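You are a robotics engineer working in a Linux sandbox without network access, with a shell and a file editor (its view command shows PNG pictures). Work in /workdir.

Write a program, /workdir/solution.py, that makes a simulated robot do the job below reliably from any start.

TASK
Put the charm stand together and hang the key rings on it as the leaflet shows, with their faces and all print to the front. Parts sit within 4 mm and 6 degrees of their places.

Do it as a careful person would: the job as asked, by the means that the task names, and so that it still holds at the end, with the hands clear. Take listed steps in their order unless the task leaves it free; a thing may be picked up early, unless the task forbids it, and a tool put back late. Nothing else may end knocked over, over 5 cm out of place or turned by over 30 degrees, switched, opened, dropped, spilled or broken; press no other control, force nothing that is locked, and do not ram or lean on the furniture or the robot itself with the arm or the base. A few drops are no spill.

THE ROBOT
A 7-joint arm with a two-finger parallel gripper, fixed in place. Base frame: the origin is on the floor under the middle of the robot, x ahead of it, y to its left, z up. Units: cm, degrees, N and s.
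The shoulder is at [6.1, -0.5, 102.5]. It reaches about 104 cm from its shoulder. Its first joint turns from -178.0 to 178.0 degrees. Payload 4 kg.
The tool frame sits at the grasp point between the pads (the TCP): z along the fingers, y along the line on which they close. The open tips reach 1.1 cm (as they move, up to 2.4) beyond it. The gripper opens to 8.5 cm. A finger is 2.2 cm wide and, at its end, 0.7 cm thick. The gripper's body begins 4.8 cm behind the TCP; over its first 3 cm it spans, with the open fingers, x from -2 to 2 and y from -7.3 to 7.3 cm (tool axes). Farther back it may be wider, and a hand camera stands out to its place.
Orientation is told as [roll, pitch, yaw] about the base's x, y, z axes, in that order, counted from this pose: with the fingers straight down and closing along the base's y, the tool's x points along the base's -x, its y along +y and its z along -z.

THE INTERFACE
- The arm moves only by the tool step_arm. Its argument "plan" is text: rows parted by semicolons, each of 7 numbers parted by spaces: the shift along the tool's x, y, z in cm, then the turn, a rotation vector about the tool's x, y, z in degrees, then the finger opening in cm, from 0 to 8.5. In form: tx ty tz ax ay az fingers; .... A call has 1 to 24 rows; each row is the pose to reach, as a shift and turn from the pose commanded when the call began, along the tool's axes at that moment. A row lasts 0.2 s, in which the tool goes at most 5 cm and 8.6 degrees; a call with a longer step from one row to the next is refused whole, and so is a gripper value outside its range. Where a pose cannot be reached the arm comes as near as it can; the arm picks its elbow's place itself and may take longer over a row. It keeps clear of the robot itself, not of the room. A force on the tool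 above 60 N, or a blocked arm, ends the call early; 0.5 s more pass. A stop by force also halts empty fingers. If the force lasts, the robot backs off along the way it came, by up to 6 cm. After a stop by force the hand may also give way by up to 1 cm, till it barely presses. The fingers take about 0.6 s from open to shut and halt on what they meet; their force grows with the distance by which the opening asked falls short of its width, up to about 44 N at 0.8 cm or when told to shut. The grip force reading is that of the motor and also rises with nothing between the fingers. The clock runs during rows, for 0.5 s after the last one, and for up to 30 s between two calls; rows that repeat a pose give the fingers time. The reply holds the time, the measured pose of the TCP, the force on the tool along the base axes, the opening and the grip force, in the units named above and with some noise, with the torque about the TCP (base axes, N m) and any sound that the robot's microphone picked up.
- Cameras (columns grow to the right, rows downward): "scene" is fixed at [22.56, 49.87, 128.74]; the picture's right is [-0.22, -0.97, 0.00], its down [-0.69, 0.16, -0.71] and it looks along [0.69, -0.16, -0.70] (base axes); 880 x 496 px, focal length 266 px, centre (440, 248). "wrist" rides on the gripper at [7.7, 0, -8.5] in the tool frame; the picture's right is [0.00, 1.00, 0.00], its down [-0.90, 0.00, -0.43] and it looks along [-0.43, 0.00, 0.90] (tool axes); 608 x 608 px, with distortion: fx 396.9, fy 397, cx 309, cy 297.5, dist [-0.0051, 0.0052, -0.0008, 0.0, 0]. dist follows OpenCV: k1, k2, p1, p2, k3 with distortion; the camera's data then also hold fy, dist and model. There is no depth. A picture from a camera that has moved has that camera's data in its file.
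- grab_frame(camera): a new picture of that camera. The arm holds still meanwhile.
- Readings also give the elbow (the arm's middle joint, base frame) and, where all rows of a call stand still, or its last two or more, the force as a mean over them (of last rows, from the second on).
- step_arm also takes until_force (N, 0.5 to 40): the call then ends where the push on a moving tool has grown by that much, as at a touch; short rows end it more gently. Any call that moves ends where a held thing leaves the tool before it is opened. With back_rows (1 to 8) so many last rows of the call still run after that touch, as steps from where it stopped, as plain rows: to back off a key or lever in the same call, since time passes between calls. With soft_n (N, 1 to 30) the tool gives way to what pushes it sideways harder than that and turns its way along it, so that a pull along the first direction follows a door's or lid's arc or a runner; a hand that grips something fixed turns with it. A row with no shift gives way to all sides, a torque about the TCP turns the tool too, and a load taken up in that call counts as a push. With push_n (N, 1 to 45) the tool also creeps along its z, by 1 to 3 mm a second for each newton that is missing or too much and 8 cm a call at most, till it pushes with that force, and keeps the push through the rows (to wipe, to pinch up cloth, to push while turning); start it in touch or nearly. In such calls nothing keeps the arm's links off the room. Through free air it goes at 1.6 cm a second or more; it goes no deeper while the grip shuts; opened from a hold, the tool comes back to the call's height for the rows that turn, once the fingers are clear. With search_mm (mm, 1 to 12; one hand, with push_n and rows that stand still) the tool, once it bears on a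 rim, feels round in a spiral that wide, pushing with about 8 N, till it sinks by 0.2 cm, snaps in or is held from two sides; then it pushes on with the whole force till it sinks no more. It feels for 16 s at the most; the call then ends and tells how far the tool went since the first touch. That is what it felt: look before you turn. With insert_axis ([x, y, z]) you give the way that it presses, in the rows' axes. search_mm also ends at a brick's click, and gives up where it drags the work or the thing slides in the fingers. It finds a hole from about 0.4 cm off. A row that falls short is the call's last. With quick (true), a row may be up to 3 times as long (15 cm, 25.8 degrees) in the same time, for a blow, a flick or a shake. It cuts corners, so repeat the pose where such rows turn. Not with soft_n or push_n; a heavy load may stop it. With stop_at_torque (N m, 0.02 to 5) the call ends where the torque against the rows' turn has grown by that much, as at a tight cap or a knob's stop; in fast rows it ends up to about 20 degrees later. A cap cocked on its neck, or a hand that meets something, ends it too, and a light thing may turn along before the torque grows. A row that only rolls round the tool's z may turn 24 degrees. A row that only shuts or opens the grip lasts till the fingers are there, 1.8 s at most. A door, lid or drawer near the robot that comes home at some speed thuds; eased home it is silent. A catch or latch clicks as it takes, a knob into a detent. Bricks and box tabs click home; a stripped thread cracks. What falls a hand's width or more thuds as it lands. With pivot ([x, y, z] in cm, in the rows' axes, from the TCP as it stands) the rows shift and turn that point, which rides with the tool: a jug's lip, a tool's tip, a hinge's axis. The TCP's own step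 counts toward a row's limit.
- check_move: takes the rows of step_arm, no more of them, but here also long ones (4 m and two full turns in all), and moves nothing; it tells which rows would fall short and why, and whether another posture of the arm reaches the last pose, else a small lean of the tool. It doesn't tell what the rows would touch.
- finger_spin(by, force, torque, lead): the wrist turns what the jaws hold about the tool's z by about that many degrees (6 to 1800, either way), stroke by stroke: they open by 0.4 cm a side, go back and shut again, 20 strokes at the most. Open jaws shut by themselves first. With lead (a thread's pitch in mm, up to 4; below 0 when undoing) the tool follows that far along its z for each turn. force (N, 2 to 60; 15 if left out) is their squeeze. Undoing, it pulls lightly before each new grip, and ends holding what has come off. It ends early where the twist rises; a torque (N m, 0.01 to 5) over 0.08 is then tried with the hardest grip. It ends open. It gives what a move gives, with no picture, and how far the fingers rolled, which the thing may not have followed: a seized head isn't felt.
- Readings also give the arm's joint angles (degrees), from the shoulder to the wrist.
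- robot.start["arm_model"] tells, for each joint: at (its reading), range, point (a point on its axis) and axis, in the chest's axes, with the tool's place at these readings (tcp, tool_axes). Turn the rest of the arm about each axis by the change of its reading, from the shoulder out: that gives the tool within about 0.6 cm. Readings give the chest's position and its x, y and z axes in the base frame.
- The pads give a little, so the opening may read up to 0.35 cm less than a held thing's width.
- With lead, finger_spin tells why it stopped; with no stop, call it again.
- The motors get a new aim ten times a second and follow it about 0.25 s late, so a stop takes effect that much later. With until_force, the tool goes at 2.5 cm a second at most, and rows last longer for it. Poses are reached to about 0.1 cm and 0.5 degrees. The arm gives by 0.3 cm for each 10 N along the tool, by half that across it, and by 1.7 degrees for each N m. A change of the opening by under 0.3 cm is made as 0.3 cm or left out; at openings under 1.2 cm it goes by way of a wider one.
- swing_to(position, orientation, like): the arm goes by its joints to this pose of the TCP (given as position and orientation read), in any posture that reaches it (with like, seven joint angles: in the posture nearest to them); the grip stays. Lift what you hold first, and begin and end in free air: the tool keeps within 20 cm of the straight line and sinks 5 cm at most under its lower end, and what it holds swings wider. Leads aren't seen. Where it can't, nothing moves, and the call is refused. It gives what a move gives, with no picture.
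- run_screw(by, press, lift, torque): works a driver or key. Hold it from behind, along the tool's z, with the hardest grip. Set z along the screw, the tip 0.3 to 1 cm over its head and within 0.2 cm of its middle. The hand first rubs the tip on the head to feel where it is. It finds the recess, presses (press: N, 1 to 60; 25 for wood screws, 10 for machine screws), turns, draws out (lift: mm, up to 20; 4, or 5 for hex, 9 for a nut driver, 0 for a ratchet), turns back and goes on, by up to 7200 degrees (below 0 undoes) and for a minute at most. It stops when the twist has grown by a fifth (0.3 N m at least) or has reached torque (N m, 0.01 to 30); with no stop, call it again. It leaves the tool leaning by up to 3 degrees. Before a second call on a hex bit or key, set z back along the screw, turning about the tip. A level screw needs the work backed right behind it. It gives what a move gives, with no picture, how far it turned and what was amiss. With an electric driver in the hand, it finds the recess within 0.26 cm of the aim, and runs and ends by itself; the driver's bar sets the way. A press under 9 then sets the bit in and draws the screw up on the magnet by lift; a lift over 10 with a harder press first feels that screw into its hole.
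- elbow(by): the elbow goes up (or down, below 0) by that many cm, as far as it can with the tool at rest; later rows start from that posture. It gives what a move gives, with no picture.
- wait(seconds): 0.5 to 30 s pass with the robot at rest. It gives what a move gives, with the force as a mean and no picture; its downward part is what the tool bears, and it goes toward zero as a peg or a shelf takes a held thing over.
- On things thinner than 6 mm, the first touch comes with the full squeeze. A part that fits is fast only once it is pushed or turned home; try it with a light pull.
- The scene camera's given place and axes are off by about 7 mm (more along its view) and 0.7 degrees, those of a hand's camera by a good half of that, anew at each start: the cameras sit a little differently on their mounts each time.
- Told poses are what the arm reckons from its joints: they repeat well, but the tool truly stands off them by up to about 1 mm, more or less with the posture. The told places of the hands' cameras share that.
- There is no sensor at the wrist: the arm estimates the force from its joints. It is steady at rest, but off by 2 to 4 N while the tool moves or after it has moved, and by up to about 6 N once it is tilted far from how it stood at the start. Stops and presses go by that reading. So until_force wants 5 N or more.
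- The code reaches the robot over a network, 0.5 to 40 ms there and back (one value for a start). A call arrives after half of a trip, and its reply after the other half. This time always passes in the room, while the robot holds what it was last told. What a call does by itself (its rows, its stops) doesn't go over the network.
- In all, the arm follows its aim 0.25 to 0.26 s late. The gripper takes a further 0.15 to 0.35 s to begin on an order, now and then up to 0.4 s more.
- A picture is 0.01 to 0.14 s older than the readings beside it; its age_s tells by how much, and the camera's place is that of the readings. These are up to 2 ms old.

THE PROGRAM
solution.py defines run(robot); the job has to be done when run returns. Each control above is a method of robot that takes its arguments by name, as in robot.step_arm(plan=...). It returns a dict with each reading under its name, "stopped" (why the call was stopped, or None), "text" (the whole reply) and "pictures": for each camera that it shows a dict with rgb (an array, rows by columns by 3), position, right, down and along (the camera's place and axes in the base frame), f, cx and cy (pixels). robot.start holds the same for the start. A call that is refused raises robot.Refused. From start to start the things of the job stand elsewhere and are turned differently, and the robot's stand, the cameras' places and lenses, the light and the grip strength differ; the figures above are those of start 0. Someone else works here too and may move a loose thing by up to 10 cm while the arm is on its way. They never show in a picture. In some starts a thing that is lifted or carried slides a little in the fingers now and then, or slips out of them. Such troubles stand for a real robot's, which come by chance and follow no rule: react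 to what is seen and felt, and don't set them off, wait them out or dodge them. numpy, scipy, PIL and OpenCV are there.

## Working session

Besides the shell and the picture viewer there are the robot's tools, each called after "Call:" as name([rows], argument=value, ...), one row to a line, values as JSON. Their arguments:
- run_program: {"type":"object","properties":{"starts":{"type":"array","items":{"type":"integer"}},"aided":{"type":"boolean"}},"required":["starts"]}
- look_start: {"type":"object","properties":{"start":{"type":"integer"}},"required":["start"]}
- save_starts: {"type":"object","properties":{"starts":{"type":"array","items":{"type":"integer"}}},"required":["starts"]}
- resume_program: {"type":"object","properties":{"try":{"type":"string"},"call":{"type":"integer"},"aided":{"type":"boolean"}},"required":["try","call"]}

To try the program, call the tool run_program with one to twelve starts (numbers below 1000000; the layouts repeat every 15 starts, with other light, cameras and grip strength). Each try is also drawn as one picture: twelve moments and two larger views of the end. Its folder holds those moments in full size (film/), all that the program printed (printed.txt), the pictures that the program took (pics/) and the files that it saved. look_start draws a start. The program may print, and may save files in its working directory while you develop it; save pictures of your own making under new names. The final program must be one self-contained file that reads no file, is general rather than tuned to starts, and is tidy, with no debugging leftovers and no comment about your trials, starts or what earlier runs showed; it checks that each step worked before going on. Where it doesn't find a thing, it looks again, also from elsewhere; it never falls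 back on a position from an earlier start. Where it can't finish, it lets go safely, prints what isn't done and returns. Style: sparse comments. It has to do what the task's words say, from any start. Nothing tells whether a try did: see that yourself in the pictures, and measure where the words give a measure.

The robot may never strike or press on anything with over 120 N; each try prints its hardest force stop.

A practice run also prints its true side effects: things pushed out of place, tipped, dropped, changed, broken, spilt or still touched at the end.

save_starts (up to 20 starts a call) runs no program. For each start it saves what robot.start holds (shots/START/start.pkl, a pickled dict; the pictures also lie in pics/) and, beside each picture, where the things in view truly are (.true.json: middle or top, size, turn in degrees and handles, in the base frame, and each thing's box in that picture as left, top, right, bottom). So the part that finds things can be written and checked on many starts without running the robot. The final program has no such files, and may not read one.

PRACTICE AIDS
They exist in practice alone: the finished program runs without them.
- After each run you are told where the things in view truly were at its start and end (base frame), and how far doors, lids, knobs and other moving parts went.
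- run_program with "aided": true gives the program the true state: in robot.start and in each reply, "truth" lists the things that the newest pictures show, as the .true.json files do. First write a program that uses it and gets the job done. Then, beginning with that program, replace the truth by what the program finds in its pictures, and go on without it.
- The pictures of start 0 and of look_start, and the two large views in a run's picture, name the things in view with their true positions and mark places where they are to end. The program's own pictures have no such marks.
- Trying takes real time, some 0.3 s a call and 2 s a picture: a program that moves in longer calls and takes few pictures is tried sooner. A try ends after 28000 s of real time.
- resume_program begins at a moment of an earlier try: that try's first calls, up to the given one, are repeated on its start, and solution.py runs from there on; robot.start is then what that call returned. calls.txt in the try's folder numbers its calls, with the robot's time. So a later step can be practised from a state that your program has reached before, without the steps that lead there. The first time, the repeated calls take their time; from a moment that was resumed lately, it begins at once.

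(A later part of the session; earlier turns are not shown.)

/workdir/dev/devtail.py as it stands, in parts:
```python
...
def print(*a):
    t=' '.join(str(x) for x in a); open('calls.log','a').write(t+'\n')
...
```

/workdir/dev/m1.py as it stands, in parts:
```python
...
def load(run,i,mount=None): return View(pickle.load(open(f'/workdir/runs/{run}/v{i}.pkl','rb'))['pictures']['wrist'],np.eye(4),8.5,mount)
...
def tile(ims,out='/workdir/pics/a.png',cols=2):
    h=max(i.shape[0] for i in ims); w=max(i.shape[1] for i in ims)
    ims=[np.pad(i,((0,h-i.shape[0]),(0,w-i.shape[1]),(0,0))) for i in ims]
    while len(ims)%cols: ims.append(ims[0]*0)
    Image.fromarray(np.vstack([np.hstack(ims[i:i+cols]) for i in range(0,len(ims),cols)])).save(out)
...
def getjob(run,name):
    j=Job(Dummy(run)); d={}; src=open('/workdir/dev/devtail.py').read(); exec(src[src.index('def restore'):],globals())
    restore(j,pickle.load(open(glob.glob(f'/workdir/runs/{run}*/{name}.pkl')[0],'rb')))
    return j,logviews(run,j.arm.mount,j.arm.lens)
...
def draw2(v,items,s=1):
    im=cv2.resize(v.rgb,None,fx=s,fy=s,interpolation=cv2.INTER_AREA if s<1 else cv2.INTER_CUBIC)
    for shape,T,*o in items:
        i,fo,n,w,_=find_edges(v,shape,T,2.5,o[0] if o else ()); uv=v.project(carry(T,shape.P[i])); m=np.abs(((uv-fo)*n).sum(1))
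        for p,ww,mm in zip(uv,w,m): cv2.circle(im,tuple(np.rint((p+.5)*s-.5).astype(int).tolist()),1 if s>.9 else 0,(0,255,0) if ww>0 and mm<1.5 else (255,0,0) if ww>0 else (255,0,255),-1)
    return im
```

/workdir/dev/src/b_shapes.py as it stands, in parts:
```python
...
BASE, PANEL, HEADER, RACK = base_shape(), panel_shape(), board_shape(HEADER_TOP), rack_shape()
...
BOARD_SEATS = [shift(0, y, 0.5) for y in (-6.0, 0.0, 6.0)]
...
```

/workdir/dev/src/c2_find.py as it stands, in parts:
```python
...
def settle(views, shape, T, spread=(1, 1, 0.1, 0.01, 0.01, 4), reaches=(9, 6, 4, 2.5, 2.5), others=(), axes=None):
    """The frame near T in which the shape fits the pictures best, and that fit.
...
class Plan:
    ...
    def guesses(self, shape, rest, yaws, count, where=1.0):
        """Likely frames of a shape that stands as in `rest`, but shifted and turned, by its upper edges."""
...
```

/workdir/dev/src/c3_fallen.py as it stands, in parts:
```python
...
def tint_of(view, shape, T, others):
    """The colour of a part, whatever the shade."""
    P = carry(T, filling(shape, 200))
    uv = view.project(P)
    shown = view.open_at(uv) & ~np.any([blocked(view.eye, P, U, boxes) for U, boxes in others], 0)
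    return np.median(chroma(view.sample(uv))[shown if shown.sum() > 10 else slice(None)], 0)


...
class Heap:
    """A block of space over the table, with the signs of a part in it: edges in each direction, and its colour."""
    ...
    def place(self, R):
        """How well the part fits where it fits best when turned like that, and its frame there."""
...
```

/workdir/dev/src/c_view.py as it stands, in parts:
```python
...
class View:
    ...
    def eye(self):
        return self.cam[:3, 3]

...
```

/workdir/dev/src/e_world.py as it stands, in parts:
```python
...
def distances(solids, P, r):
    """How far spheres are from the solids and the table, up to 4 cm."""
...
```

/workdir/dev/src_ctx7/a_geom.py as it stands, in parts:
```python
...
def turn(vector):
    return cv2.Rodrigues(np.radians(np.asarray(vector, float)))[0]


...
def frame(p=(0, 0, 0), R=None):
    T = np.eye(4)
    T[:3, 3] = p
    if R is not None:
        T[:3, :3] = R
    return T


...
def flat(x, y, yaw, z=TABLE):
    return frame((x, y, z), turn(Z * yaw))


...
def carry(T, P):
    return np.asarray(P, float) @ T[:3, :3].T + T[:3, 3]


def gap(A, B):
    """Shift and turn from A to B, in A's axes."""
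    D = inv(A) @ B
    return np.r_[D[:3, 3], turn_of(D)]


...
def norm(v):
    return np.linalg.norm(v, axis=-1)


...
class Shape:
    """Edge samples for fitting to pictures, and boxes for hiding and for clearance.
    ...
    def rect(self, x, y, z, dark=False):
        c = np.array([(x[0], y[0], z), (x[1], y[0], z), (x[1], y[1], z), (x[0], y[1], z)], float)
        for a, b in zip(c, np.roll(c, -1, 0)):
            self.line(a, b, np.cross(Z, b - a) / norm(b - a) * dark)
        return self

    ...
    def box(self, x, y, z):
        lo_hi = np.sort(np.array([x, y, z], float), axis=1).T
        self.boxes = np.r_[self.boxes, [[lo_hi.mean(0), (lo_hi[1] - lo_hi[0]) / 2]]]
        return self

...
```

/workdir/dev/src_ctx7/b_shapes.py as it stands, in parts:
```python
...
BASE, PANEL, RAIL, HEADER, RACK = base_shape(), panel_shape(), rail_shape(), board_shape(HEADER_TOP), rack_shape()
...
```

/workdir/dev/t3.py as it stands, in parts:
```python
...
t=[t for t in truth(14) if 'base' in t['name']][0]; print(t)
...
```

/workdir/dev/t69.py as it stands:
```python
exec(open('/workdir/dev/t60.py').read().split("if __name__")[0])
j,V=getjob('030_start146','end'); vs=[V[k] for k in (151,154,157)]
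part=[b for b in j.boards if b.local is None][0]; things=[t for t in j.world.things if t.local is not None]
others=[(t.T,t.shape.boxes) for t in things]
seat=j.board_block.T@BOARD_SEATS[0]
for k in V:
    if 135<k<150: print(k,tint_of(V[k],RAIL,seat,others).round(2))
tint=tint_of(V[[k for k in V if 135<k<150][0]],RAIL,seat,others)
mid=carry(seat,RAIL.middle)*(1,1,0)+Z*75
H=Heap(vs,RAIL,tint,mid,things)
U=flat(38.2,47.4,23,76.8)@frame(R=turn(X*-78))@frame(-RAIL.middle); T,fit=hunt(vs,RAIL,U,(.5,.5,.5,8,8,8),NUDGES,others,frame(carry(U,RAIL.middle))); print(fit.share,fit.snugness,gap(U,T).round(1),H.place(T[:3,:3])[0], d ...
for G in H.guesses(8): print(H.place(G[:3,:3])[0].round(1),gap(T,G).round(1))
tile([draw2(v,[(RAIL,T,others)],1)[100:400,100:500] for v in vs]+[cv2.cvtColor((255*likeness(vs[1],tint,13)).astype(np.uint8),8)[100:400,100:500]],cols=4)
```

```bash
cd /workdir && sed -n 331,650p dev/src/f_job.py
```

```text
            return [T, *self.route(T, waypoints[0], self.load), *waypoints]

        path = ahead(arm.T)
        now = self.ease(arm.q, path) if arm.reaches(path_poses(path, 3)) else -0.3
        for hub in (perch, raised(frame(perch[:3, 3], waypoints[0][:3, :3]), 0)):
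            if max([now] + [1.5 * option[0] for option in options]) < enough and reach_margin(hub) > 0:
                path, postures = ahead(hub), arm.chain.postures(hub)
                options += [(self.ease(q, path) - 0.15 * (q[5] < 0), hub, kind) for kind, q in enumerate(postures)]
        options = sorted([option for option in options if option[0] > now + 0.1], key=lambda option: -option[0])
        if now < 0 or options:
            print('ease', round(now, 2), np.round([o[0] for o in options[:5]], 2))
        for _, hub, kind in options[:5]:
            self.rise()
            if arm.repose(hub, kind) and arm.reaches(path_poses(ahead(arm.T), 3)):
                return
            print('! posture')

    def travel(self, goal, *then):
        self.limber([goal, *then], 0.15)
        if not self.arm.move(*self.route(self.arm.T, goal, self.load), rest=3):
            raise Trouble('the arm was stopped on its way')

    # ---- the base

    def turn_base(self):
        """Slides the base round till its front is towards the robot and all its places can be reached."""
        for _ in range(6):
            slides = Slides(self.base.T, self.world.solids([self.base]))
            goals = list(slides.goals(6))
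            worth = [np.minimum(self.prospects(slides.frame(goal)), 0.6).sum() - 0.05 * i for i, goal in enumerate(goals)]
            legs = slides.legs(goals[np.argmax(worth)]) if goals else []
            print('slide', np.round(worth, 2), [len(p) for _, p in legs])
            if not legs or (abs(wrap(yaw_of(self.base.T) - yaw_of(legs[-1][1][-1]))) < 25
                            and np.minimum(self.prospects(self.base.T), 0.6).sum() > max(worth) - 0.1):
                return
            self.slide(*legs[0])

    def slide(self, grasp, path):
        arm, base = self.arm, self.base
        arm.grip = WALL_OPENING
        hover = shift(z=5) @ grasp
        self.limber([path[0] @ hover] + [T @ grasp for T in path] + [path[-1] @ hover])
        self.travel(base.T @ hover)
        self.look(base)
        entry = shift(np.sign(grasp[0, 3]) * ((WALL_OPENING - WALL) / 2 - 0.13)) @ grasp
        arm.move(base.T @ shift(z=WALL_DEPTH + 0.8) @ entry, step=2)
        self.look(base)
        arm.move(base.T @ shift(z=WALL_DEPTH + 0.5) @ entry)
        arm.move(base.T @ entry, step=0.4, until_force=10)
        if gap(base.T, arm.T @ inv(entry))[2] < 0.3:
            arm.fingers(0)
            arm.picture()
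            if abs(arm.width - WALL) < 0.4 and norm(gap(path[0], base.T)[:3]) < 1:
                print('slid', arm.move(*[T @ grasp for T in path[1:]], step=1.0, angle=3))
                base.local = arm.T @ inv(grasp)
            arm.fingers(WALL + 0.4)
        arm.move(shift(z=5) @ arm.T, step=1.5)
        self.look(base)

    # ---- the parts

    def grip(self, part, way):
        arm, planned = self.arm, part.T
        arm.grip = way.opening
        part.missed.append(way.take)
        self.travel(part.T @ way.standoff, *way.taking(part.T))
        view = self.look(part.root)
        if norm(gap(planned, part.T)[:3]) > 1:
            part.missed.pop()
            raise Trouble('the %s has moved' % part.name)
        standoff, _, take, _ = way.taking(part.T)
        arm.move(standoff, take, step=1.5, until_force=12)
        reached = span([arm.T, take])[-1] < 0.8
        if reached:
            arm.fingers(0)
        if not reached or abs(arm.width - way.width) > 0.45:
            arm.fingers(way.opening)
            arm.move(standoff, step=1.5)
            if part.parent is None or not self.examine(part, [view, arm.picture()]):
                self.lose(part)
            raise Trouble('the %s was not gripped' % part.name)
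        d = gap(np.eye(4), inv(arm.T) @ part.T @ way.take)
        print('held', d.round(2), arm.width)
        self.home, part.tint = part.T, tint_of(view, part.shape, part.T, self.world.solids([part]))
        part.parent, part.local, part.place, part.missed = arm, nudge(d * (1, 0, 1, 0, 1, 0)) @ inv(way.grasp), None, []
        self.load, self.held, self.way, arm.span = part, part.local, way, arm.width

    def take(self, part, way, site, laying=False):
        taking, setting, self.laying = way.taking(part.T), way.setting(site.T), laying
        self.limber([*taking, *self.route(taking[-1], setting[0], part, way.grasp), *setting])
        self.grip(part, way)
        self.lift()

    def lift(self):
        arm, part = self.arm, self.load
        goal = part.T[2, 3] + 3.5
        for _ in range(3):
            if goal - part.T[2, 3] > 0.5:
                arm.move(shift(z=goal - part.T[2, 3]) @ arm.T, step=1.0, until_force=25)
                self.look_at_load(arm.picture())

    def holding(self, T, site=None):
        """The tool's frame that brings the load to T in the frame of a site, by default the base."""
        return (site or self.base).T @ T @ inv(self.load.local)

    def sight(self):
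        self.look_at_load(self.look(self.base))

    def lower(self, part, way):
        """Lowers the part into its seat; where it catches, it is rocked about under a light pressure."""
        arm, place = self.arm, way.path[-1]

        def above(T):
            return gap(self.base.T @ T, part.T)[2]

        if above(way.path[2]) > -0.5:
            arm.move(self.holding(way.path[2]), step=0.7, until_force=8)
        for T in [T for T in way.path[3:-1] if above(T) > -0.5] + [shift(z=-0.4) @ place]:
            sways, last = way.sways, np.inf
            while not arm.move(self.holding(T), step=0.4, angle=2, until_force=7, free=False):
                print('off', gap(self.base.T @ place, part.T).round(2))
                stuck, last = above(T) > last - 0.4, above(T)
                if above(place) < (way.doubt if stuck else 0.35):
                    return True
                sways = sways[1:] if stuck else way.sways
                if not sways:
                    return False
                arm.rows([self.holding(shift(z=last - 0.15) @ T @ nudge(d)) for d in sways[0]], free=False)
        print('off free', gap(self.base.T @ place, part.T).round(2))
        return True

    def hang(self, part, way):
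        return all(self.arm.move(self.holding(T), step=0.8, until_force=8) for T in way.path[2:])

    def insert(self, part, way):
        return (self.hang if part in self.charms else self.lower)(part, way)

    def deliver(self, part, way):
        arm = self.arm
        self.travel(*map(self.holding, way.path))
        self.sight()
        for _ in range(3):
            arm.move(self.holding(way.path[1]), step=1.0)
            self.sight()
            if self.insert(part, way):
                return
            print('! again')
        arm.move(self.holding(way.path[1]), step=1.0)
        raise Trouble('the %s does not go in' % part.name)

    def release(self, parent, local):
        arm, part = self.arm, self.load
        part.parent, part.local, self.load, arm.span = parent, local, None, 0
        arm.fingers(self.way.release)
        arm.move(arm.T @ shift(z=-STANDOFF), step=1.5)

    def lay_anew(self, part, way, site, lying):
        """Lays a fallen part down where, and so that, it is better to take."""
        arm = self.arm
        print('RELAY', part.name, way.width, carry(way.grasp, Z * 2).round(1), way.grasp[:3, 2].round(2), lying[:3, 1:3].T.round(1).tolist())
        way.release = way.opening
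        self.take(part, way, site, laying=True)
        self.travel(*[self.holding(T, site) for T in way.path])
        self.look_at_load(self.look(site))
        arm.move(*[self.holding(T, site) for T in way.path[1:3]], step=1.0, until_force=10)
        arm.move(self.holding(way.path[-1], site), step=0.5, until_force=6)
        self.release(site, lying)
        self.lose(part)
        self.locate(part)

    def fetch(self, parts, place):
        """Takes one of the parts, a fallen one first, in a way that suits the place."""
        for _ in range(5):
            free = [p for p in parts if p.place is None and p.known]
            if not free:
                raise Trouble('there is no %s for it' % parts[0].name)
            standing = self.standing(free)
            merit, part, way = self.best_way([p for p in free if p.fallen] or standing, place)
            if part.fallen and merit < SCANT:
                site = self.base if part in self.panels + self.boards else self.panel_block
                rest_merit, rest_way, lying = self.best_rest(part, site)
                print('rest', round(rest_merit, 2))
                if rest_merit > (SCANT if standing else max(merit, BRUSH)):
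                    self.lay_anew(part, rest_way, site, lying)
                    continue
                if standing:
                    merit, part, way = self.best_way(standing, place)
                elif merit < BRUSH:
                    self.lose(part)
                    raise Trouble('the %s lies where the hand cannot take it' % part.name)
            print('STEP', part.name, round(merit, 2), 'tilt', round(np.degrees(np.arccos(-way.grasp[2, 2]))), way.width, round(way.cost, 1))
            self.take(part, way, self.base)
            for other in free:
                if other.fallen and other is not part:
                    self.lose(other)
            return
        raise Trouble('the %s does not come to lie right' % parts[0].name)

    def assemble(self, parts, place):
        """One step of the leaflet."""
        part = next((p for p in parts if p.place is place), None)
        again = part is not None
        if again:
            _, part, way = self.best_way([part], place)
            self.grip(part, way)
            self.insert(part, way)
        else:
            if self.load is None:
                self.fetch(parts, place)
            part = self.load
            self.deliver(part, self.way)
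        part.place, part.fallen = place, False
        self.release(self.base, place)
        self.check(part, self.look(self.base))
        if not (part.hung or part.seated(0.7 if again else 0.4)):
            raise Trouble('the %s is not quite in its place' % part.name)

    def check(self, part, view):
        """Finds how a part sits in its place, if need be with a second look."""
        if not self.examine(part, [view]):
            self.travel(self.viewpoint(part))
            if not self.examine(part, [self.look(self.base)]):
                self.lose(part)
                raise Trouble('the %s is not in its place' % part.name)

    def viewpoint(self, part):
        p = carry(part.place, part.shape.middle)
        return self.base.T @ aim_eye(np.array([0.5 * p[0], -22, 0.7 * p[2] + 20]), 90, 62)

    def straighten(self, charm, place):
        """Two finger tips astride the peg push the ring along it to its place, which also squares it."""
        arm, depth = self.arm, -0.08
        if not charm.hung:
            self.assemble([charm], place)
        for _ in range(7):
            arm.grip = FORK
            self.travel(self.base.T @ place @ shift(y=-3.5) @ RING_PUSH)
            self.check(charm, self.look(self.base))
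            _, y, _, _, _, twist = misfit(charm.shape, place, charm.local)
            if abs(y + 0.05) < 0.23 and abs(twist) < 3.3:
                return
            depth = max(depth + 0.08, y + 0.15)
            if depth > 0.35:
                print('! rehang')
                self.assemble([charm], place)
                depth = -0.08
                continue
            print('push', round(depth, 2))
            stops = [self.base.T @ place @ shift(y=y) @ RING_PUSH for y in (-1.3, depth, depth - 0.6)]
            arm.move(stops[0], step=1.0, until_force=8)
            arm.move(stops[1], step=0.2, until_force=8)
            arm.move(stops[2], step=0.2, rest=0)
        raise Trouble('the %s does not hang square' % charm.name)

    # ---- the whole

    def let_go(self):
        """Sets the load down where it came from or, failing that, on what lies below."""
        arm, part = self.arm, self.load
        if part is None:
            return
        with contextlib.suppress(Trouble):
            self.travel(shift(z=4) @ self.home @ inv(part.local))
        with contextlib.suppress(Trouble):
            arm.move(shift(z=TABLE - carry(part.T, part.shape.outline)[:, 2].min()) @ arm.T, step=0.6, until_force=6)
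        self.release(None, part.T)
        self.lose(part, self.home)

    def persist(self, step, *args):
        """Does a step; where it goes wrong, looks for what is lost and tries again. False if it stays undone."""
        arm = self.arm
        for attempt in range(7):
            try:
                self.seek()
                step(*args)
                return True
            except (Trouble, arm.robot.Refused) as trouble:
                print('TROUBLE', trouble)
            if arm.slipped:
                part, self.load, arm.span = self.load, None, 0
                print('! DROP', part.name, part.T[:3, 3].round(1))
                self.lose(part, self.home)
                arm.move(arm.T @ shift(z=-5), shift(z=5) @ arm.T @ shift(z=-5), step=1.5, until_force=15)
            elif attempt in (3, 6) or self.laying:
                self.let_go()
        return False

    def build(self):
        self.survey()
        self.persist(self.turn_base)
        for parts, place in self.steps():
            if not self.persist(self.assemble, parts, place) and parts[0].shape in (PANEL, RAIL):
                return
            row = [c for c in self.charms if c.place is not None and c.place[2, 3] == place[2, 3]]
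            for charm in sorted(row, key=lambda c: c.place[0, 3]) if len(row) == len(PEGS) else ():
                self.persist(self.straighten, charm, charm.place)

    def report(self):
        undone = [parts[0].name for parts, place in self.steps()
                  if not any(p.place is place and p.seated(0.5) for p in parts)]
        print('Not in place: ' + ', '.join(undone) if undone else 'The stand is built and the key rings are hung.')


def run(robot):
    job = Job(robot)
    for stage in (job.build, job.let_go, job.rise):
        try:
            stage()
        except (Trouble, robot.Refused) as trouble:
            print('Stopped:', trouble)
    job.report()
```

```bash
cd /workdir && cat dev/build.py dev/go.sh dev/x11.py dev/devtail.py dev/score.py && cat dev/src/c2_find.py
```

```text
import sys,glob,base64
args=sys.argv[1:]
src=''.join(open(f).read() for f in sorted(glob.glob('/workdir/dev/src/*.py'),key=lambda f:f.split('/')[-1].replace('2_','z').replace('3_','zz')))
if args and args[0]!='final':
    if args[0]!='-': src+='\n'+open(args[0]).read()
    src+='\nSTATE=%r\n'%(base64.b64encode(open(args[1],'rb').read()) if len(args)>1 else None)
    src+=open('/workdir/dev/devtail.py').read()
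open('/workdir/solution.py','w').write(src)
compile(src,'s','exec')
#!/bin/bash
# go.sh 'DROPS expr' LAST 'ROWS'
cd /workdir; (cat dev/x11.py; echo "DROPS=lambda rng: $1"; echo "LAST=${2:-99}"; echo "ROWS=${3:-(5,17)}") > /tmp/x.py; python3 dev/build.py /tmp/x.py
# DEV: whole job with injected drops. DROPS(n) -> steps to drop at, LAST = last step
def inject(j,which,rows):
    rng=np.random.default_rng(int(abs(LOG.start['pictures']['scene']['position'][0]*1000))); st=dict(load=None,left=None,done=set()); which=which(rng)
    class R:
        def __getattr__(s,n): return getattr(LOG,n)
        def step_arm(s,plan,**o):
            if j.load is not st['load']:
                st['load']=j.load; st['left']=None
                if j.load is not None and j.k not in st['done'] and j.k in which: st['done'].add(j.k); st['left']=int(rng.integers(*rows))
            R_=plan.split('; ')
            if st['left'] is not None:
                if st['left']<len(R_):
                    k=min(st['left'],19); st['left']=None; w='%.2f'%min(8.5,j.arm.span+1.0)
                    R_=R_[:k]+[' '.join(r.split()[:6]+[w]) for r in (R_[k:]+R_[-1:]*4)[:4]]
                    LOG.step_arm(plan='; '.join(R_)); print('! INJECT',j.load.name)
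                    return LOG.step_arm(plan='0 0 0 0 0 0 0')
                st['left']-=len(R_)
            return LOG.step_arm(plan=plan,**o)
    j.arm.robot=R()
class End(BaseException): pass
_init,_persist,_locate=Job.__init__,Job.persist,Job.locate
def init(j,robot):
    global J; _init(j,robot); J=j; j.k=-1; j.n=0; inject(j,DROPS,ROWS)
def persist(j,step,*args):
    if step.__name__=='assemble':
        j.k+=1
        if j.k>LAST: raise End()
    return _persist(j,step,*args)
def locate(j,part):
    _locate(j,part); j.extra=(j.world.things.index(part),part.T[:3,3]); save(j,'L%d'%j.n); j.n+=1
Job.__init__,Job.persist,Job.locate=init,persist,locate
_job=run
def run(robot):
    import traceback
    try: _job(robot); print('DONE')
    except End: J.rise(); print('DONE')
    except Exception: print('! CRASH',traceback.format_exc()[-900:])
    finally: save(J,'end'); robot.grab_frame(camera='scene')

# DEV ONLY
import pickle as _pk, time as _tm
class _Log:
    def __init__(s, r):
        if 'arm_model' not in r.start: r.start.update(_pk.loads(_b64.b64decode(STATE))['start'])
        s._r=r; s.start=r.start; s.Refused=r.Refused; s.log=[('start',{},r.start)]
    def __getattr__(s, n):
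        f=getattr(s._r,n)
        def g(**k):
            r=f(**k); s.log.append((n,k,r))
            if n!='grab_frame' and n!='check_move':
                ex=[l for l in r['text'].split('\n') if not l.startswith(('mean f','joints allow','time','position','orientation','ft_','width','grasp_f','joint','elbow','chest'))]
                open('calls.log','a').write('  #%d %s%s t=%.0f p=%s w=%.2f F=%s q=%s %s'%(len(s.log)-1,n[:5],''.join(' %s=%s'%(a,b) for a,b in k.items() if a not in('plan','insert_axis','position','orientation','like','pivot')),r['time'],r['position'],r['width'],[round(x) for x in r['ft_force']],[int(a) for a in r['joint angles']] if n=='swing_to' or k.get('plan','').count(';')>9 else '',' | '.join(ex))+'\n')
            return r
        return g
_run=run
def run(robot):
    global LOG
    LOG=_Log(robot)
    try: _run(LOG)
    finally: _pk.dump(LOG.log,open('log.pkl','wb'))
def print(*a):
    t=' '.join(str(x) for x in a); open('calls.log','a').write(t+'\n')
np.set_printoptions(suppress=True,linewidth=200,legacy='1.25')
import base64 as _b64
def save(job,name):
    th=job.world.things; ix=lambda t: None if t is None else (th.index(t) if t in th else 'arm')
    a=job.arm
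    st=dict(things=[(t.name,t.local,ix(t.parent),t.colour) for t in th],places=[t.place for t in th],arm=(a.mount,a.lens,a.bias,a.cast,a.grip),load=ix(job.load),extra=getattr(job,'extra',None),start={k:v for k,v in LOG.start.items() if k in('arm_model',)})
    _pk.dump(st,open(name+'.pkl','wb')); print('SAVED',name,'at call',len(LOG.log)-1)
def restore(job,st=None):
    st=st or _pk.loads(_b64.b64decode(STATE)); th=job.world.things; a=job.arm
    while len(th)<len(st['things']): job.world.add('pot',POT)
    ob=lambda i: None if i is None else (a if i=='arm' else th[i])
    for t,(n,l,p,c) in zip(th,st['things']): t.name,t.local,t.parent,t.colour=n,l,ob(p),c
    PL=[p for _,p in CHARM_PLACES]+PANEL_PLACES+BOARD_PLACES+list(DISH_PLACES.values())+[TAG_PLACE]
    for t,p in zip(th,st.get('places',[t.local if t.parent is job.base else None for t in th])): t.place=None if p is None else min(PL,key=lambda q:np.abs(q-p).sum())
    for c in job.charms: c.shape=BEAR if c.colour in('yellow','blue') else CAT
    a.mount,a.lens,a.bias,a.cast,a.grip=st['arm']; job.load=ob(st['load']); job.extra=st['extra']
# true end offsets in the base's frame (aided runs): python3 dev/score.py 021 [-v]
exec(open('/workdir/dev/m1.py').read())
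PL=[('panel',P@shift(z=10.95)) for P in PANEL_PLACES]+[('rail',P@shift(0,-1.35,1.6)) for P in BOARD_PLACES[:2]]+[('header',BOARD_PLACES[2]@shift(z=3.9))]
PL+=[(c+' clay',P@shift(z=1.1)) for c,P in DISH_PLACES.items()]+[('price tag',TAG_PLACE@shift(z=2.1))]+[(c+(' cat' if i<4 else ' bear'),P@shift(z=2.93)) for i,(c,P) in enumerate(CHARM_PLACES)]
def offsets(truth):
    b=[t for t in truth if 'base' in t['name']][0]; out=[]
    yaw=b['yaw']; ps=[t['centre'] for t in truth if 'panel' in t['name']]
    if len(ps)==2:
        d=np.subtract(*ps); y2=np.degrees(np.arctan2(d[1],d[0])); y2=yaw+(y2-yaw+90)%180-90
        if abs(y2-yaw)<1: yaw=(yaw+y2)/2
    B=flat(*b['centre'][:2],yaw)
    for n,P in PL:
        c=[t for t in truth if n in t['name']]
        if not c: out.append((n,None)); continue
        t=min(c,key=lambda t:norm(carry(inv(B),t['centre'])-P[:3,3]))
        out.append((n,np.r_[carry(inv(B),t['centre'])-P[:3,3],0 if 'clay' in n else wrap(t['yaw']-yaw),t['tilt']]))
    return out
if __name__=='__main__':
  for d in sorted(glob.glob(f'/workdir/runs/{sys.argv[1]}*'),key=lambda s:int(s.split('start')[1])):
    L=pickle.load(open(d+'/log.pkl','rb')); print(d.split('/')[-1])
    sc=[i for i,(n,k,r) in enumerate(L) if n=='grab_frame' and k['camera']=='scene']
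    for i in (sc if '-a' in sys.argv else sc[-1:]):
        print('  ',i,'; '.join('%s %s'%(n,'?' if e is None else ' '.join('%.2g'%v for v in e.round(2))) for k,(n,e) in enumerate(offsets(L[i][2]['truth'])) if (e is None or ('-v' in sys.argv and k>7) or norm(e[:3])>.3 or abs(e[3:]).max()>3.5) and (e is None or norm(e[:3])<4 or i==sc[-1])))

# ---------------------------------------------------------------- finding things

HUES = {'orange': (8, 32), 'yellow': (36, 62), 'green': (95, 158), 'teal': (158, 190), 'blue': (198, 235),
        'pink': (318, 353), 'red': (340, 368)}


def settle(views, shape, T, spread=(1, 1, 0.1, 0.01, 0.01, 4), reaches=(9, 6, 4, 2.5, 2.5), others=(), axes=None):
    """The frame near T in which the shape fits the pictures best, and that fit.

    `spread` counts along and about `axes`, by default the room's at T's origin."""
    axes = frame(T[:3, 3]) if axes is None else axes
    within = inv(axes) @ T
    fit = Fit(lambda x: [(v, shape, axes @ nudge(x) @ within, v.cam, others) for v in views], spread, reaches)
    return nudge(gap(np.eye(4), axes @ nudge(fit.x) @ within)), fit


def steps_grid(**spans):
    """All steps with these shifts (x, y, z) and turns (a, b, c)."""
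    return np.array(list(itertools.product(*[spans.get(name, [0.0]) for name in 'xyzabc'])))


NUDGES = steps_grid(x=np.arange(-1.5, 1.6, 0.25), y=np.arange(-1.5, 1.6, 0.25), c=np.arange(-4, 4.1))


def hunt(views, shape, T, spread, steps, others=(), axes=None, enough=1.0):
    """Like `settle`, but also from the most promising of the steps along and about the axes."""
    axes = frame(T[:3, 3]) if axes is None else axes
    found = [settle(views, shape, T, spread, (6, 4, 2.5, 2.5), others, axes)]
    if found[0][1].share >= enough:
        return found[0]
    moves = np.tile(np.eye(4), (len(steps), 1, 1))
    moves[:, :3, :3], moves[:, :3, 3] = Rotation.from_rotvec(steps[:, 3:], degrees=True).as_matrix(), steps[:, :3]
    moves = axes @ moves @ inv(axes)
    score = np.concatenate([sum(sweep(v, shape, T, part, others) for v in views)
                            for part in np.array_split(moves, len(moves) // 800 + 1)])
    for _ in range(min(10, len(steps))):
        k = score.argmax()
        score[norm((steps - steps[k]) / (0.25, 0.25, 0.25, 2, 2, 2)) < 1] = 0
        found.append(settle(views, shape, moves[k] @ T, spread, (6, 4, 2.5, 2.5), others, moves[k] @ axes))

    def worth(U, fit):
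        toll = np.abs(gap(axes, U @ inv(T) @ axes)) @ (0.06, 0.06, 0.025, 0.006, 0.006, 0.006)
        return fit.snugness * (fit.seen > 0.4 * found[0][1].seen) - toll

    return max(found, key=lambda f: worth(*f))


def tinted(view, colour, least=0.4):
    """Where the picture has that strong colour."""
    h, s, v = cv2.split(cv2.cvtColor(view.smooth / 255 / view.cast, cv2.COLOR_RGB2HSV))
    lo, hi = HUES[colour]
    return (((h - lo) % 360 <= hi - lo) & (s > least) & (v > 0.08)).astype(np.float32)


class Plan:
    """Level maps of what pictures show, as seen from above."""

    def __init__(self, views, middle=(56, 18), radius=64, cell=0.3):
        self.views, self.cell = views, cell
        self.size = cv2.getOptimalDFTSize(int(2 * radius / cell))
        self.corner = np.array(middle[:2]) - cell * self.size / 2
        self.grid = self.corner + cell * np.moveaxis(np.mgrid[:self.size, :self.size], 0, -1)
        self.spectra = {}

    def mean(self, z, layer):
        """The mean over the pictures of `layer(view, pixels)` at that height."""
        total, count = 0, 0
        for v in self.views:
            uv = v.project(np.dstack([self.grid, np.full(self.grid.shape[:2], z)]))
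            seen = cv2.erode(v.open_at(uv).astype(np.uint8), np.ones((3, 3)))
            total, count = total + layer(v, uv) * seen, count + seen
        return total / np.maximum(count, 1)

    @staticmethod
    def grain(view, uv):
        """Edges as complex numbers: twice their normal's angle, with a length from 0 to 1."""
        c = np.log(view.sample(uv) + 12)
        c = 2.5 * c - 1.5 * c.mean(2, keepdims=True)
        g = (cv2.Scharr(c, -1, 0, 1) + 1j * cv2.Scharr(c, -1, 1, 0)) / 32
        return (g * g).mean(2) / ((np.abs(g) ** 2).mean(2) + 0.06 ** 2)

    def spectrum(self, z):
        if z not in self.spectra:
            self.spectra[z] = fft.fft2(self.mean(z, self.grain).astype(np.complex64))
        return self.spectra[z]

    def peaks(self, score, count, apart=2.0):
        score, out = score.copy(), []
        for _ in range(count):
            i = np.unravel_index(score.argmax(), score.shape)
            out.append((score[i], self.grid[i]))
            cv2.circle(score, (int(i[1]), int(i[0])), int(apart / self.cell), -9, -1)
        return out

    def guesses(self, shape, rest, yaws, count, where=1.0):
        """Likely frames of a shape that stands as in `rest`, but shifted and turned, by its upper edges."""
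        P, T = carry(rest, shape.P), shape.T @ rest[:3, :3].T
        top = (np.abs(T[:, 2]) < 0.1) & ~blocked(rest[:3, 3] + 1e4 * Z, P + 0.1 * Z, rest, shape.boxes, 0.02)
        P, T = P[top], T[top]
        spot = (P[:, 0] - rest[0, 3] + 1j * (P[:, 1] - rest[1, 3])) / self.cell
        sense = -(T[:, 0] + 1j * T[:, 1]) ** 2
        weight = 1 - 0.5 * (sense * sense.mean().conj()).real
        levels = np.round(P[:, 2] / 0.3) * 0.3
        found = []
        for yaw in yaws:
            spin, total = np.exp(1j * np.radians(yaw)), 0
            for z in np.unique(levels):
                at, kernel = spot[levels == z] * spin, np.zeros((self.size, self.size), np.complex64)
                np.add.at(kernel, (np.rint(at.real).astype(int), np.rint(at.imag).astype(int)),
                          (weight * sense)[levels == z] * spin ** 2)
                total = total + self.spectrum(z) * fft.fft2(kernel).conj()
            score = fft.ifft2(total).real / weight.sum() * where
            found += [(s, frame((*xy, rest[2, 3]), turn(Z * yaw) @ rest[:3, :3])) for s, xy in self.peaks(score, 3)]
        kept = []
        for s, T in sorted(found, key=lambda f: -f[0]):
            if len(kept) < count and all(norm(gap(T, U)[:3]) > 2 or norm(gap(T, U)[3:]) > 12 for U in kept):
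                kept.append(T)
        return kept


def best_fit(views, shape, guesses, least, others=()):
    """The frame that fits best among those near the guesses, or None."""
    fits = [settle(views, shape, T, reaches=(6, 4, 2.5), others=others) for T in guesses]
    fits = [(fit.share, T) for T, fit in fits if fit.seen > 0.2 * len(shape.P) and fit.share > least]
    return settle(views, shape, max(fits, key=lambda f: f[0])[1], others=others)[0] if fits else None


def both_ways(frames):
    return [T @ frame(R=turn(Z * a)) for T in frames for a in (0, 180)]


def lens_shift(views, pads, lens):
    """The shift of the camera from `lens` (its frame on the tool) that puts the pads on their edges."""
    light = [cv2.GaussianBlur(np.log(v.smooth.mean(2) + 20), (0, 0), 1.5) for v in views]
    slope = np.mean([np.clip(np.stack(np.gradient(m)[::-1], -1), -0.08, 0.08) for m in light], 0)
    span = np.arange(-1.4, 1.41, 0.07)
    shifts = np.stack(np.meshgrid(span, span, 1.3 * span[::2]), -1).reshape(-1, 1, 3)
    view, Q = views[0], carry(inv(lens), pads.P)
    along = view.pixels(carry(inv(lens), pads.P + 0.05 * pads.T)) - view.pixels(Q)
    n = along[:, ::-1] * (-1, 1) / norm(along)[:, None]
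    n *= -np.sign(((view.pixels(carry(inv(lens), pads.P + 0.05 * pads.D)) - view.pixels(Q)) * n).sum(1))[:, None]
    uv = view.pixels(Q - shifts).transpose(1, 0, 2)
    score = np.concatenate([(view.sample(part, slope) * n[:, None]).sum(2) for part in np.array_split(uv, 4, 1)], 1)
    return shifts[sum(score[pads.edge == e].mean(0) for e in np.unique(pads.edge)).argmax(), 0]


def calibrate(views):
    """Finds how the camera truly sits from the base and the open finger pads.

    Gives the camera's frame within its told one and, unless the base isn't seen, within the true tool frame."""
    pads = pad_shape(views[0].width)
    lens = LENS @ nudge(np.mean([gap(LENS, inv(v.tool) @ v.told) for v in views], 0))

    def scene(base, x):
        T = base @ nudge([x[9], x[10], x[11], 0, 0, x[12]])
        return [item for v in views for item in ((v, pads, v.told @ inv(lens) @ frame(x[6:9]), v.told @ nudge(x), ()),
                                                 (v, BASE, T, v.told @ nudge(x), ()))]

    start = np.r_[lens_shift(views, pads, lens), np.zeros(10)]
    for v in views:
        v.remount(nudge(start))
    spread = [0.6] * 3 + [0.5] * 3 + [0.02] * 3 + [1, 1, 0.1, 2]
    fits = [Fit(lambda x: scene(T, x), spread, (10, 8, 6, 4, 2.5, 2), start)
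            for T in both_ways(Plan(views).guesses(BASE, flat(0, 0, 0), range(0, 180, 2), 2))]
    fit = max(fits, key=lambda f: f.share)
    if fit.share < 0.65:
        return np.eye(4), None
    for v in views:
        v.remount(nudge(fit.x))
    return nudge(fit.x), frame(-fit.x[6:9]) @ lens @ nudge(fit.x)
```

```bash
cd /workdir && sed -i 's/tint=tint_of(V\[\[k for k in V if 135<k<150\]\[0\]\],RAIL,seat,others)/tint=tint_of(V[144],RAIL,seat,others)/' dev/t69.py && time python3 dev/t69.py; cat dev/t60.py dev/t65.py
```

```text
136 [ 0.1   0.01 -0.11]
140 [ 0.26  0.05 -0.31]
144 [ 0.26  0.04 -0.31]
0.5342962210290043 0.4088613919708355 [-0.  -0.3 -0.8 -6.4  0.2  0. ] 62.5 -0.6094972984890519
73.3 [ 0.1  0.4  0.9 94.1  0.9 -0.4]
72.2 [   0.     0.1    0.6   -1.9  134.5 -118.9]
70.8 [-0.1 -0.4  0.4 87.6  0.1  0.1]
70.0 [-0.2  0.   0.9 94.7  2.5  7.1]
70.0 [  -1.4   -0.     0.3   -7.2  116.9 -132. ]
69.6 [  0.2  -0.9  -0.1 -14.1  -1.1  -2.1]
69.3 [ -0.8   0.2   1.5 107.6   4.3   3.2]
69.3 [ -0.1   0.3   1.6  -3.9 156.4 -80.1]
exec(open('/workdir/dev/m1.py').read())
import collections
def state(run,name):
    j,V=getjob(run,name); part=j.world.things[j.extra[0]]; return j,V,part
def why_take(j,part,hold):
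    way=Way(*hold[:3],[],0); taking=way.taking(part.T); wide=hand_balls(way.opening)
    reach=min(map(reach_margin,taking))
    own=(box_distance(carry(way.grasp,BODY_BALLS[:,:3]),np.eye(4),part.shape.boxes)-BODY_BALLS[:,3]).min()
    tb=min((carry(T,wide[:,:3])[:,2]-wide[:,3]).min() for T in taking)-TABLE
    return reach,own,tb,closest(j,part,wide[PAD_BALLS:],taking),closest(j,part,wide[:PAD_BALLS],taking)
if __name__=='__main__':
  ims=[]
  for run,name in (('029_start143','L1'),('029_start143','L2'),('029_start144','L0'),('029_start145','L0')):
    j,V,part=state(run,name); B=j.board_block.T
    print(run,name,part.name,carry(inv(B)@part.T,part.shape.middle).round(1),(inv(B)@part.T)[:3,:3].round(2).T.tolist(), 'block',B[:3,3].round(1),round(yaw_of(B)),round(bearing(B[:3,3])))
    rows=[]
    for hold in holds(part.shape):
        r=why_take(j,part,hold)
        if r[0]>0 and r[1]>0.3: rows.append((min(r[2],r[3][0],r[4][0]*8+1),hold,r))
    rows.sort(key=lambda r:-r[0])
    for s,h,r in rows[:5]: print('  ',round(s,2),h[1],carry(h[0],Z*2).round(1),h[0][:3,2].round(2),np.round(r[:3],1),r[3][:3],r[4][:3])
    n=[int(l.split()[-1]) for l in open(glob.glob(f'/workdir/runs/{run}/calls.log')[0]) if l.startswith('SAVED '+name)][0]
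    v=V[max(i for i in V if i<=n)]; ims.append(draw2(v,[(part.shape,part.T)],.7))
  tile(ims,cols=4)
# synthetic feasibility of recovery: python3 dev/t65.py k [n]
exec(open('/workdir/dev/t64.py').read().split("\nif __name__")[0])
ENDS=[f for f in sorted(glob.glob('/workdir/runs/02[569]*/end.pkl')) if '134' not in f and '138' not in f]
src=open('/workdir/dev/devtail.py').read(); exec(src[src.index('def restore'):])
START=Dummy('029_start143')
def stage(f,k):
    j=Job(START); seats={t:(t.parent,t.local) for t in j.parts}; restore(j,pickle.load(open(f,'rb')))
    lay=int(f.split('start')[1].split('/')[0])%15; W=pickle.load(open(f'/workdir/dev/world{lay}.pkl','rb'))
    for t in j.parts:
        t.parent,t.local=seats[t]; t.place=None
        if t in j.dishes: t.local=W[j.world.things.index(t)]
    for i,(parts,place) in enumerate(j.steps()):
        p=j.best_way(j.standing(parts),place)[1]
        if i==k: return j,p,place,lay
        p.parent,p.local,p.place=j.base,place,place
def drop(j,part,rng):
    home=part.T; s=part.shape; sol=j.world.solids([part]); P=np.r_[s.outline,s.P[::3]]
    for _ in range(200):
        if s is RAIL: R=turn(Z*rng.normal()*6)@turn(X*rng.choice([0,34,55,90,138,168,-90,-122])); d=(rng.normal()*2,rng.uniform(-8,4))
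        elif s is HEADER: R=turn(Z*rng.normal()*8)@turn(X*rng.choice([90,-90,78,-78])); d=(rng.normal()*2,rng.uniform(-9,3))
        elif s is PANEL: R=turn(Z*rng.normal()*20)@turn(Y*rng.choice([90,-90,82,-82])); d=(rng.uniform(-14,14),rng.normal()*3)
        elif s is DISH: R=turn(Z*rng.uniform(0,360))@turn(X*rng.choice([0,180])); d=rng.normal(size=2)*4
        else: R=turn(Z*rng.normal()*45)@turn(X*rng.choice([90,-90])); d=rng.normal(size=2)*4
        T=frame(carry(home,s.middle+(*d,0)),home[:3,:3]@R)@frame(-s.middle); T=shift(z=TABLE-carry(T,P)[:,2].min())@T
        for z in np.arange(0,2.5,.1):
            if distances(sol,carry(shift(z=z+.01)@T,P),0).min()>-.02:
                U=shift(z=z)@T; c=carry(U,s.middle)
                if z<.05 or distances(sol,(c*(1,1,0)+Z*(TABLE+z-.3))[None],0)[0]<-.1: return U
                break
if __name__=='__main__':
  k=int(sys.argv[1]); n=int(sys.argv[2]); rng=np.random.default_rng(0); tot=collections.Counter()
  for f in ENDS:
    j,part,place,lay=stage(f,k); home=(part.parent,part.local); H=part.T
    for i in range(n):
        part.parent,part.local=home; T=drop(j,part,rng)
        if T is None: continue
        part.local=T; ok,out=chain(j,part,place); tot[ok,len(out)]+=1
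        D=inv(H)@T
        if not ok or '-v' in sys.argv: print(lay,carry(D,part.shape.middle).round(0),'x',D[:3,0].round(1),'y',D[:3,1].round(1),'z',D[:3,2].round(1),' | '.join(out))
  print(k,sorted(tot.items()))
real	0m10.478s
user	0m11.344s
sys	0m0.655s
```

View /workdir/pics/a.png

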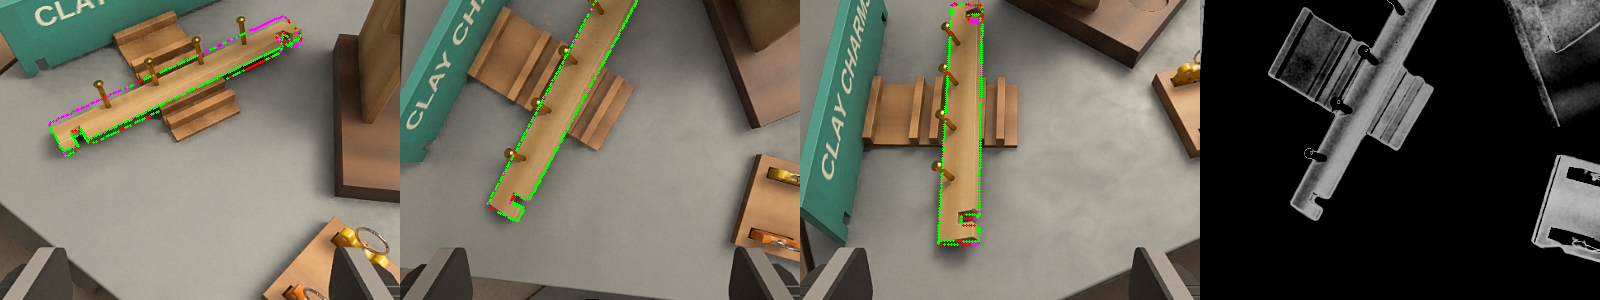

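```bash
cd /workdir && cat > dev/t70.py <<'E'
exec(open('/workdir/dev/t60.py').read().split("if __name__")[0])
j,V=getjob('030_start146','end'); vs=[V[k] for k in (151,154,157)]
part=[b for b in j.boards if b.local is None][0]; things=[t for t in j.world.things if t.local is not None]
others=[(t.T,t.shape.boxes) for t in things]
seat=j.board_block.T@BOARD_SEATS[0]
tint=tint_of(V[144],RAIL,seat,others)
mid=carry(seat,RAIL.middle)*(1,1,0)+Z*75
H=Heap(vs,RAIL,tint,mid,things)
Gs=H.guesses(16); res=[]
def rate(G,name):
    T,fit=settle(vs,RAIL,G,(.5,.5,.5,8,8,8),others=others,axes=G@frame(RAIL.middle))
    res.append((fit.snugness,T)); print(name,round(H.place(G[:3,:3])[0],1),round(fit.share,2),round(fit.snugness,2),carry(T,Z*1.6).round(1),T[2,:3].round(2),round(distances(others,carry(T,RAIL.outline),0).min(),2))
for G in Gs: rate(G,'g')
for a in range(0,360,15):
    rate(H.place(Gs[0][:3,:3]@turn(X*a))[1],a)
T=max(res,key=lambda r:r[0])[1]
tile([draw2(v,[(RAIL,T,others)],1)[100:400,100:500] for v in vs],cols=3)
E
time python3 dev/t70.py
```

```text
g 73.5 0.42 0.31 [39.1 45.5 77.4] [ 0.05 -0.23  0.97] 0.1
g 73.3 0.4 0.32 [38.8 45.9 76.8] [0.02 0.21 0.98] -0.34
g 72.0 0.37 0.31 [39.5 46.  76.9] [-0.    0.21  0.98] -0.19
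g 71.5 0.44 0.32 [38.9 45.8 77.1] [-0.07  0.01  1.  ] -0.19
g 70.8 0.44 0.35 [38.8 46.  76.6] [-0.    0.2   0.98] -0.51
g 70.4 0.42 0.31 [39.2 46.1 76.7] [-0.03  0.21  0.98] -0.44
g 70.1 0.4 0.32 [38.8 45.9 76.8] [-0.02 -0.21  0.98] -0.36
g 70.0 0.4 0.29 [37.7 45.3 76.8] [ 0.1  -0.06  0.99] -0.54
g 69.8 0.37 0.27 [38.3 45.2 77.3] [ 0.05 -0.23  0.97] 0.04
g 69.6 0.55 0.39 [38.8 47.  75. ] [ 0.   -0.99 -0.11] -0.71
g 69.3 0.3 0.24 [38.3 45.7 76.7] [0.01 0.21 0.98] -0.43
g 69.3 0.54 0.41 [38.8 46.  76.2] [-0.    0.04  1.  ] -0.8
g 69.3 0.38 0.28 [38.8 46.3 75.7] [ 0.03 -0.74  0.67] -0.55
g 69.2 0.36 0.28 [37.7 45.4 76.8] [-0.02 -0.21  0.98] -0.35
g 69.2 0.38 0.28 [38.1 45.6 76.8] [-0.03  0.21  0.98] -0.4
g 68.8 0.31 0.2 [37.9 45.7 75.9] [-0.13  0.6   0.79] -1.34
0 73.5 0.42 0.31 [39.1 45.5 77.4] [ 0.05 -0.23  0.97] 0.1
15 71.0 0.41 0.31 [38.9 45.8 77.1] [ 0.07 -0.01  1.  ] -0.21
30 62.5 0.48 0.32 [37.9 45.5 76.9] [0.07 0.04 1.  ] -0.4
45 58.1 0.47 0.34 [39.  46.6 75.9] [-0.    0.38  0.92] -0.76
60 55.8 0.39 0.29 [38.1 46.7 76.2] [0.02 0.87 0.5 ] -0.57
75 55.1 0.48 0.35 [38.5 46.9 76.2] [0.01 0.87 0.49] -0.54
90 56.6 0.5 0.34 [38.5 46.9 76.2] [0.01 0.86 0.5 ] -0.51
105 56.9 0.39 0.28 [38.2 46.4 77.1] [ 0.07  0.99 -0.14] -0.71
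120 55.5 0.4 0.29 [38.1 46.4 77.7] [ 0.07  0.92 -0.38] -0.73
135 58.4 0.39 0.29 [38.1 46.4 77.7] [ 0.07  0.92 -0.39] -0.72
150 60.8 0.3 0.2 [38.2 45.8 77.7] [ 0.07  0.65 -0.75] -0.73
165 64.2 0.31 0.21 [37.7 45.5 77.1] [ 0.11  0.53 -0.84] -0.78
180 64.4 0.34 0.22 [37.6 45.5 77.2] [ 0.09  0.17 -0.98] -0.2
195 67.7 0.3 0.23 [39.  45.8 77.1] [ 0.07  0.01 -1.  ] -0.2
210 61.4 0.37 0.25 [39.2 46.1 77. ] [ 0.04 -0.04 -1.  ] -0.16
225 55.8 0.27 0.19 [39.8 47.4 75.7] [ 0.08 -0.7  -0.71] -0.72
240 57.0 0.31 0.24 [39.8 47.5 76.2] [ 0.02 -0.87 -0.5 ] -0.49
255 59.9 0.35 0.23 [39.8 47.6 75.5] [ 0.11 -0.91 -0.41] -1.05
270 63.2 0.28 0.22 [39.7 47.4 76.2] [ 0.02 -0.87 -0.49] -0.48
285 65.8 0.36 0.24 [40.7 47.8 75.4] [ 0.09 -1.   -0.02] -0.58
300 65.4 0.42 0.3 [38.4 46.8 76. ] [ 0.02 -0.97  0.24] -0.37
315 66.9 0.63 0.43 [38.5 47.  75.5] [ 0.   -0.91  0.41] -0.55
330 64.9 0.56 0.39 [38.5 46.9 75.5] [ 0.   -0.91  0.41] -0.59
345 70.2 0.36 0.25 [38.9 46.1 75.6] [ 0.03 -0.61  0.79] -0.8
real	0m16.203s
user	0m17.081s
sys	0m0.651s
```

```bash
cd /workdir && cat > dev/t71.py <<'E'
exec(open('/workdir/dev/t60.py').read().split("if __name__")[0])
L=pickle.load(open('/workdir/runs/030_start146/log.pkl','rb'))
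for k in (151,154,157):
    print([(t['name'],t['centre'],t.get('yaw'),t.get('tilt'),t.get('size')) for t in L[k][2].get('truth',[]) if 'rail' in t['name']])
j,V=getjob('030_start146','end'); vs=[V[k] for k in (151,154,157)]
things=[t for t in j.world.things if t.local is not None]
print([(t.name,t.T[:3,3].round(1)) for t in things if t.known and norm(t.T[:2,3]-(38,46))<16])
tile([cv2.resize(draw2(v,[(t.shape,t.T,[]) for t in j.boards if t.known and t.local is not None],1)[100:400,120:480],None,fx=1.5,fy=1.5) for v in vs],cols=3)
E
time python3 dev/t71.py
```

```text
[('peg rail', [38.2, 47.4, 76.8], 23.0, 114, [26.0, 3.6, 3.2]), ('peg rail', [65.0, 36.8, 86.4], -15.0, 0, [26.0, 3.6, 3.2])]
[('peg rail', [38.2, 47.4, 76.8], 23.0, 114, [26.0, 3.6, 3.2]), ('peg rail', [65.0, 36.8, 86.4], -15.0, 0, [26.0, 3.6, 3.2])]
[('peg rail', [38.2, 47.4, 76.8], 23.0, 114, [26.0, 3.6, 3.2]), ('peg rail', [65.0, 36.8, 86.4], -15.0, 0, [26.0, 3.6, 3.2])]
[('rail holder', array([37.3, 50.2, 73.9])), ('header', array([35.1, 55.8, 74.4]))]
real	0m1.093s
user	0m0.995s
sys	0m0.259s
```

View /workdir/pics/a.png

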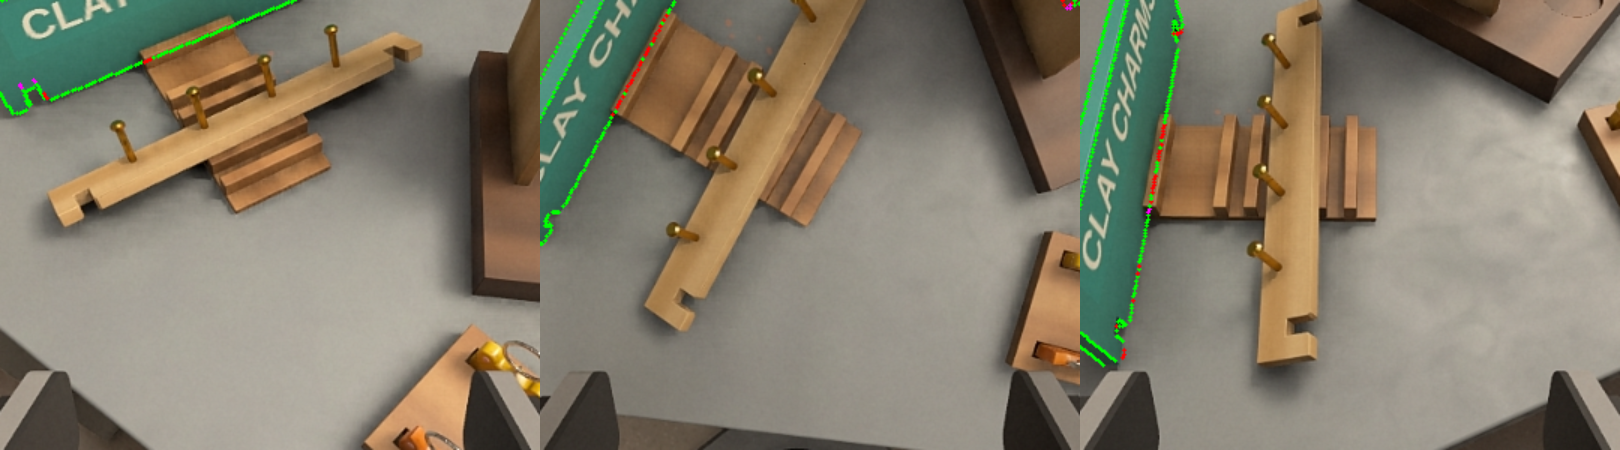

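```bash
cd /workdir && cat > dev/t72.py <<'E'
exec(open('/workdir/dev/t60.py').read().split("if __name__")[0])
j,V=getjob('030_start146','end'); vs=[V[k] for k in (151,154,157)]
def mk(a,b,top,L,W,pl):
    s=Shape(0.25)
    s.box((-W,W),(-L,L),(0,pl))
    for y in (-6,0,6):
        for side in (-1,1):
            ys=np.sort(y+side*np.array([a,b])); s.rect((-W,W),ys,top).box((-W,W),ys,(0,top))
    s.rect((-W,W),(-L,L),pl)
    return s
U=flat(38.2,47.4,23,76.8)@frame(R=turn(X*-114))@frame(-RAIL.middle)
T,fit=settle(vs,RAIL,U,(.5,.5,.5,8,8,8),axes=U@frame(RAIL.middle)); print(fit.share,fit.snugness,gap(U,T).round(2))
oth=[(T,RAIL.boxes),(j.boards[2].T,HEADER.boxes)]
from scipy.optimize import minimize
def sc(p):
    return -settle(vs,mk(*p),j.board_block.T,(.05,.05,.05,.01,.01,.2),(3,2.5),oth)[1].snugness
p=np.array([.5,1.1,1.6,7.9,3.5,.5])
for it in range(2):
  for i in range(6):
    c=[(sc(p+d*np.eye(6)[i]),d) for d in (-.3,-.2,-.1,-.05,0,.05,.1,.2,.3)]; p[i]+=min(c)[1]
  print(p,min(c))
S=mk(*p); B,fit=settle(vs,S,j.board_block.T,others=oth); print(gap(j.board_block.T,B).round(2),fit.share)
tile([cv2.resize(draw2(v,[(S,B,oth),(RAIL,T,[])],1)[100:400,120:480],None,fx=1.5,fy=1.5) for v in vs],cols=3)
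E
time python3 dev/t72.py
```

```text
0.8386071790941481 0.5718614976775367 [ 0.11  0.07  0.04 -0.02  0.3   0.09]
[0.5  1.3  1.6  7.7  3.5  0.55] (np.float64(-0.6186514655502691), 0.05)
[0.5  1.3  1.65 7.7  3.5  0.6 ] (np.float64(-0.6211174320338662), 0.05)
[ 0.04 -0.09 -0.02 -0.   -0.   -0.1 ] 0.8152912270980464
real	0m6.995s
user	0m6.941s
sys	0m0.196s
```

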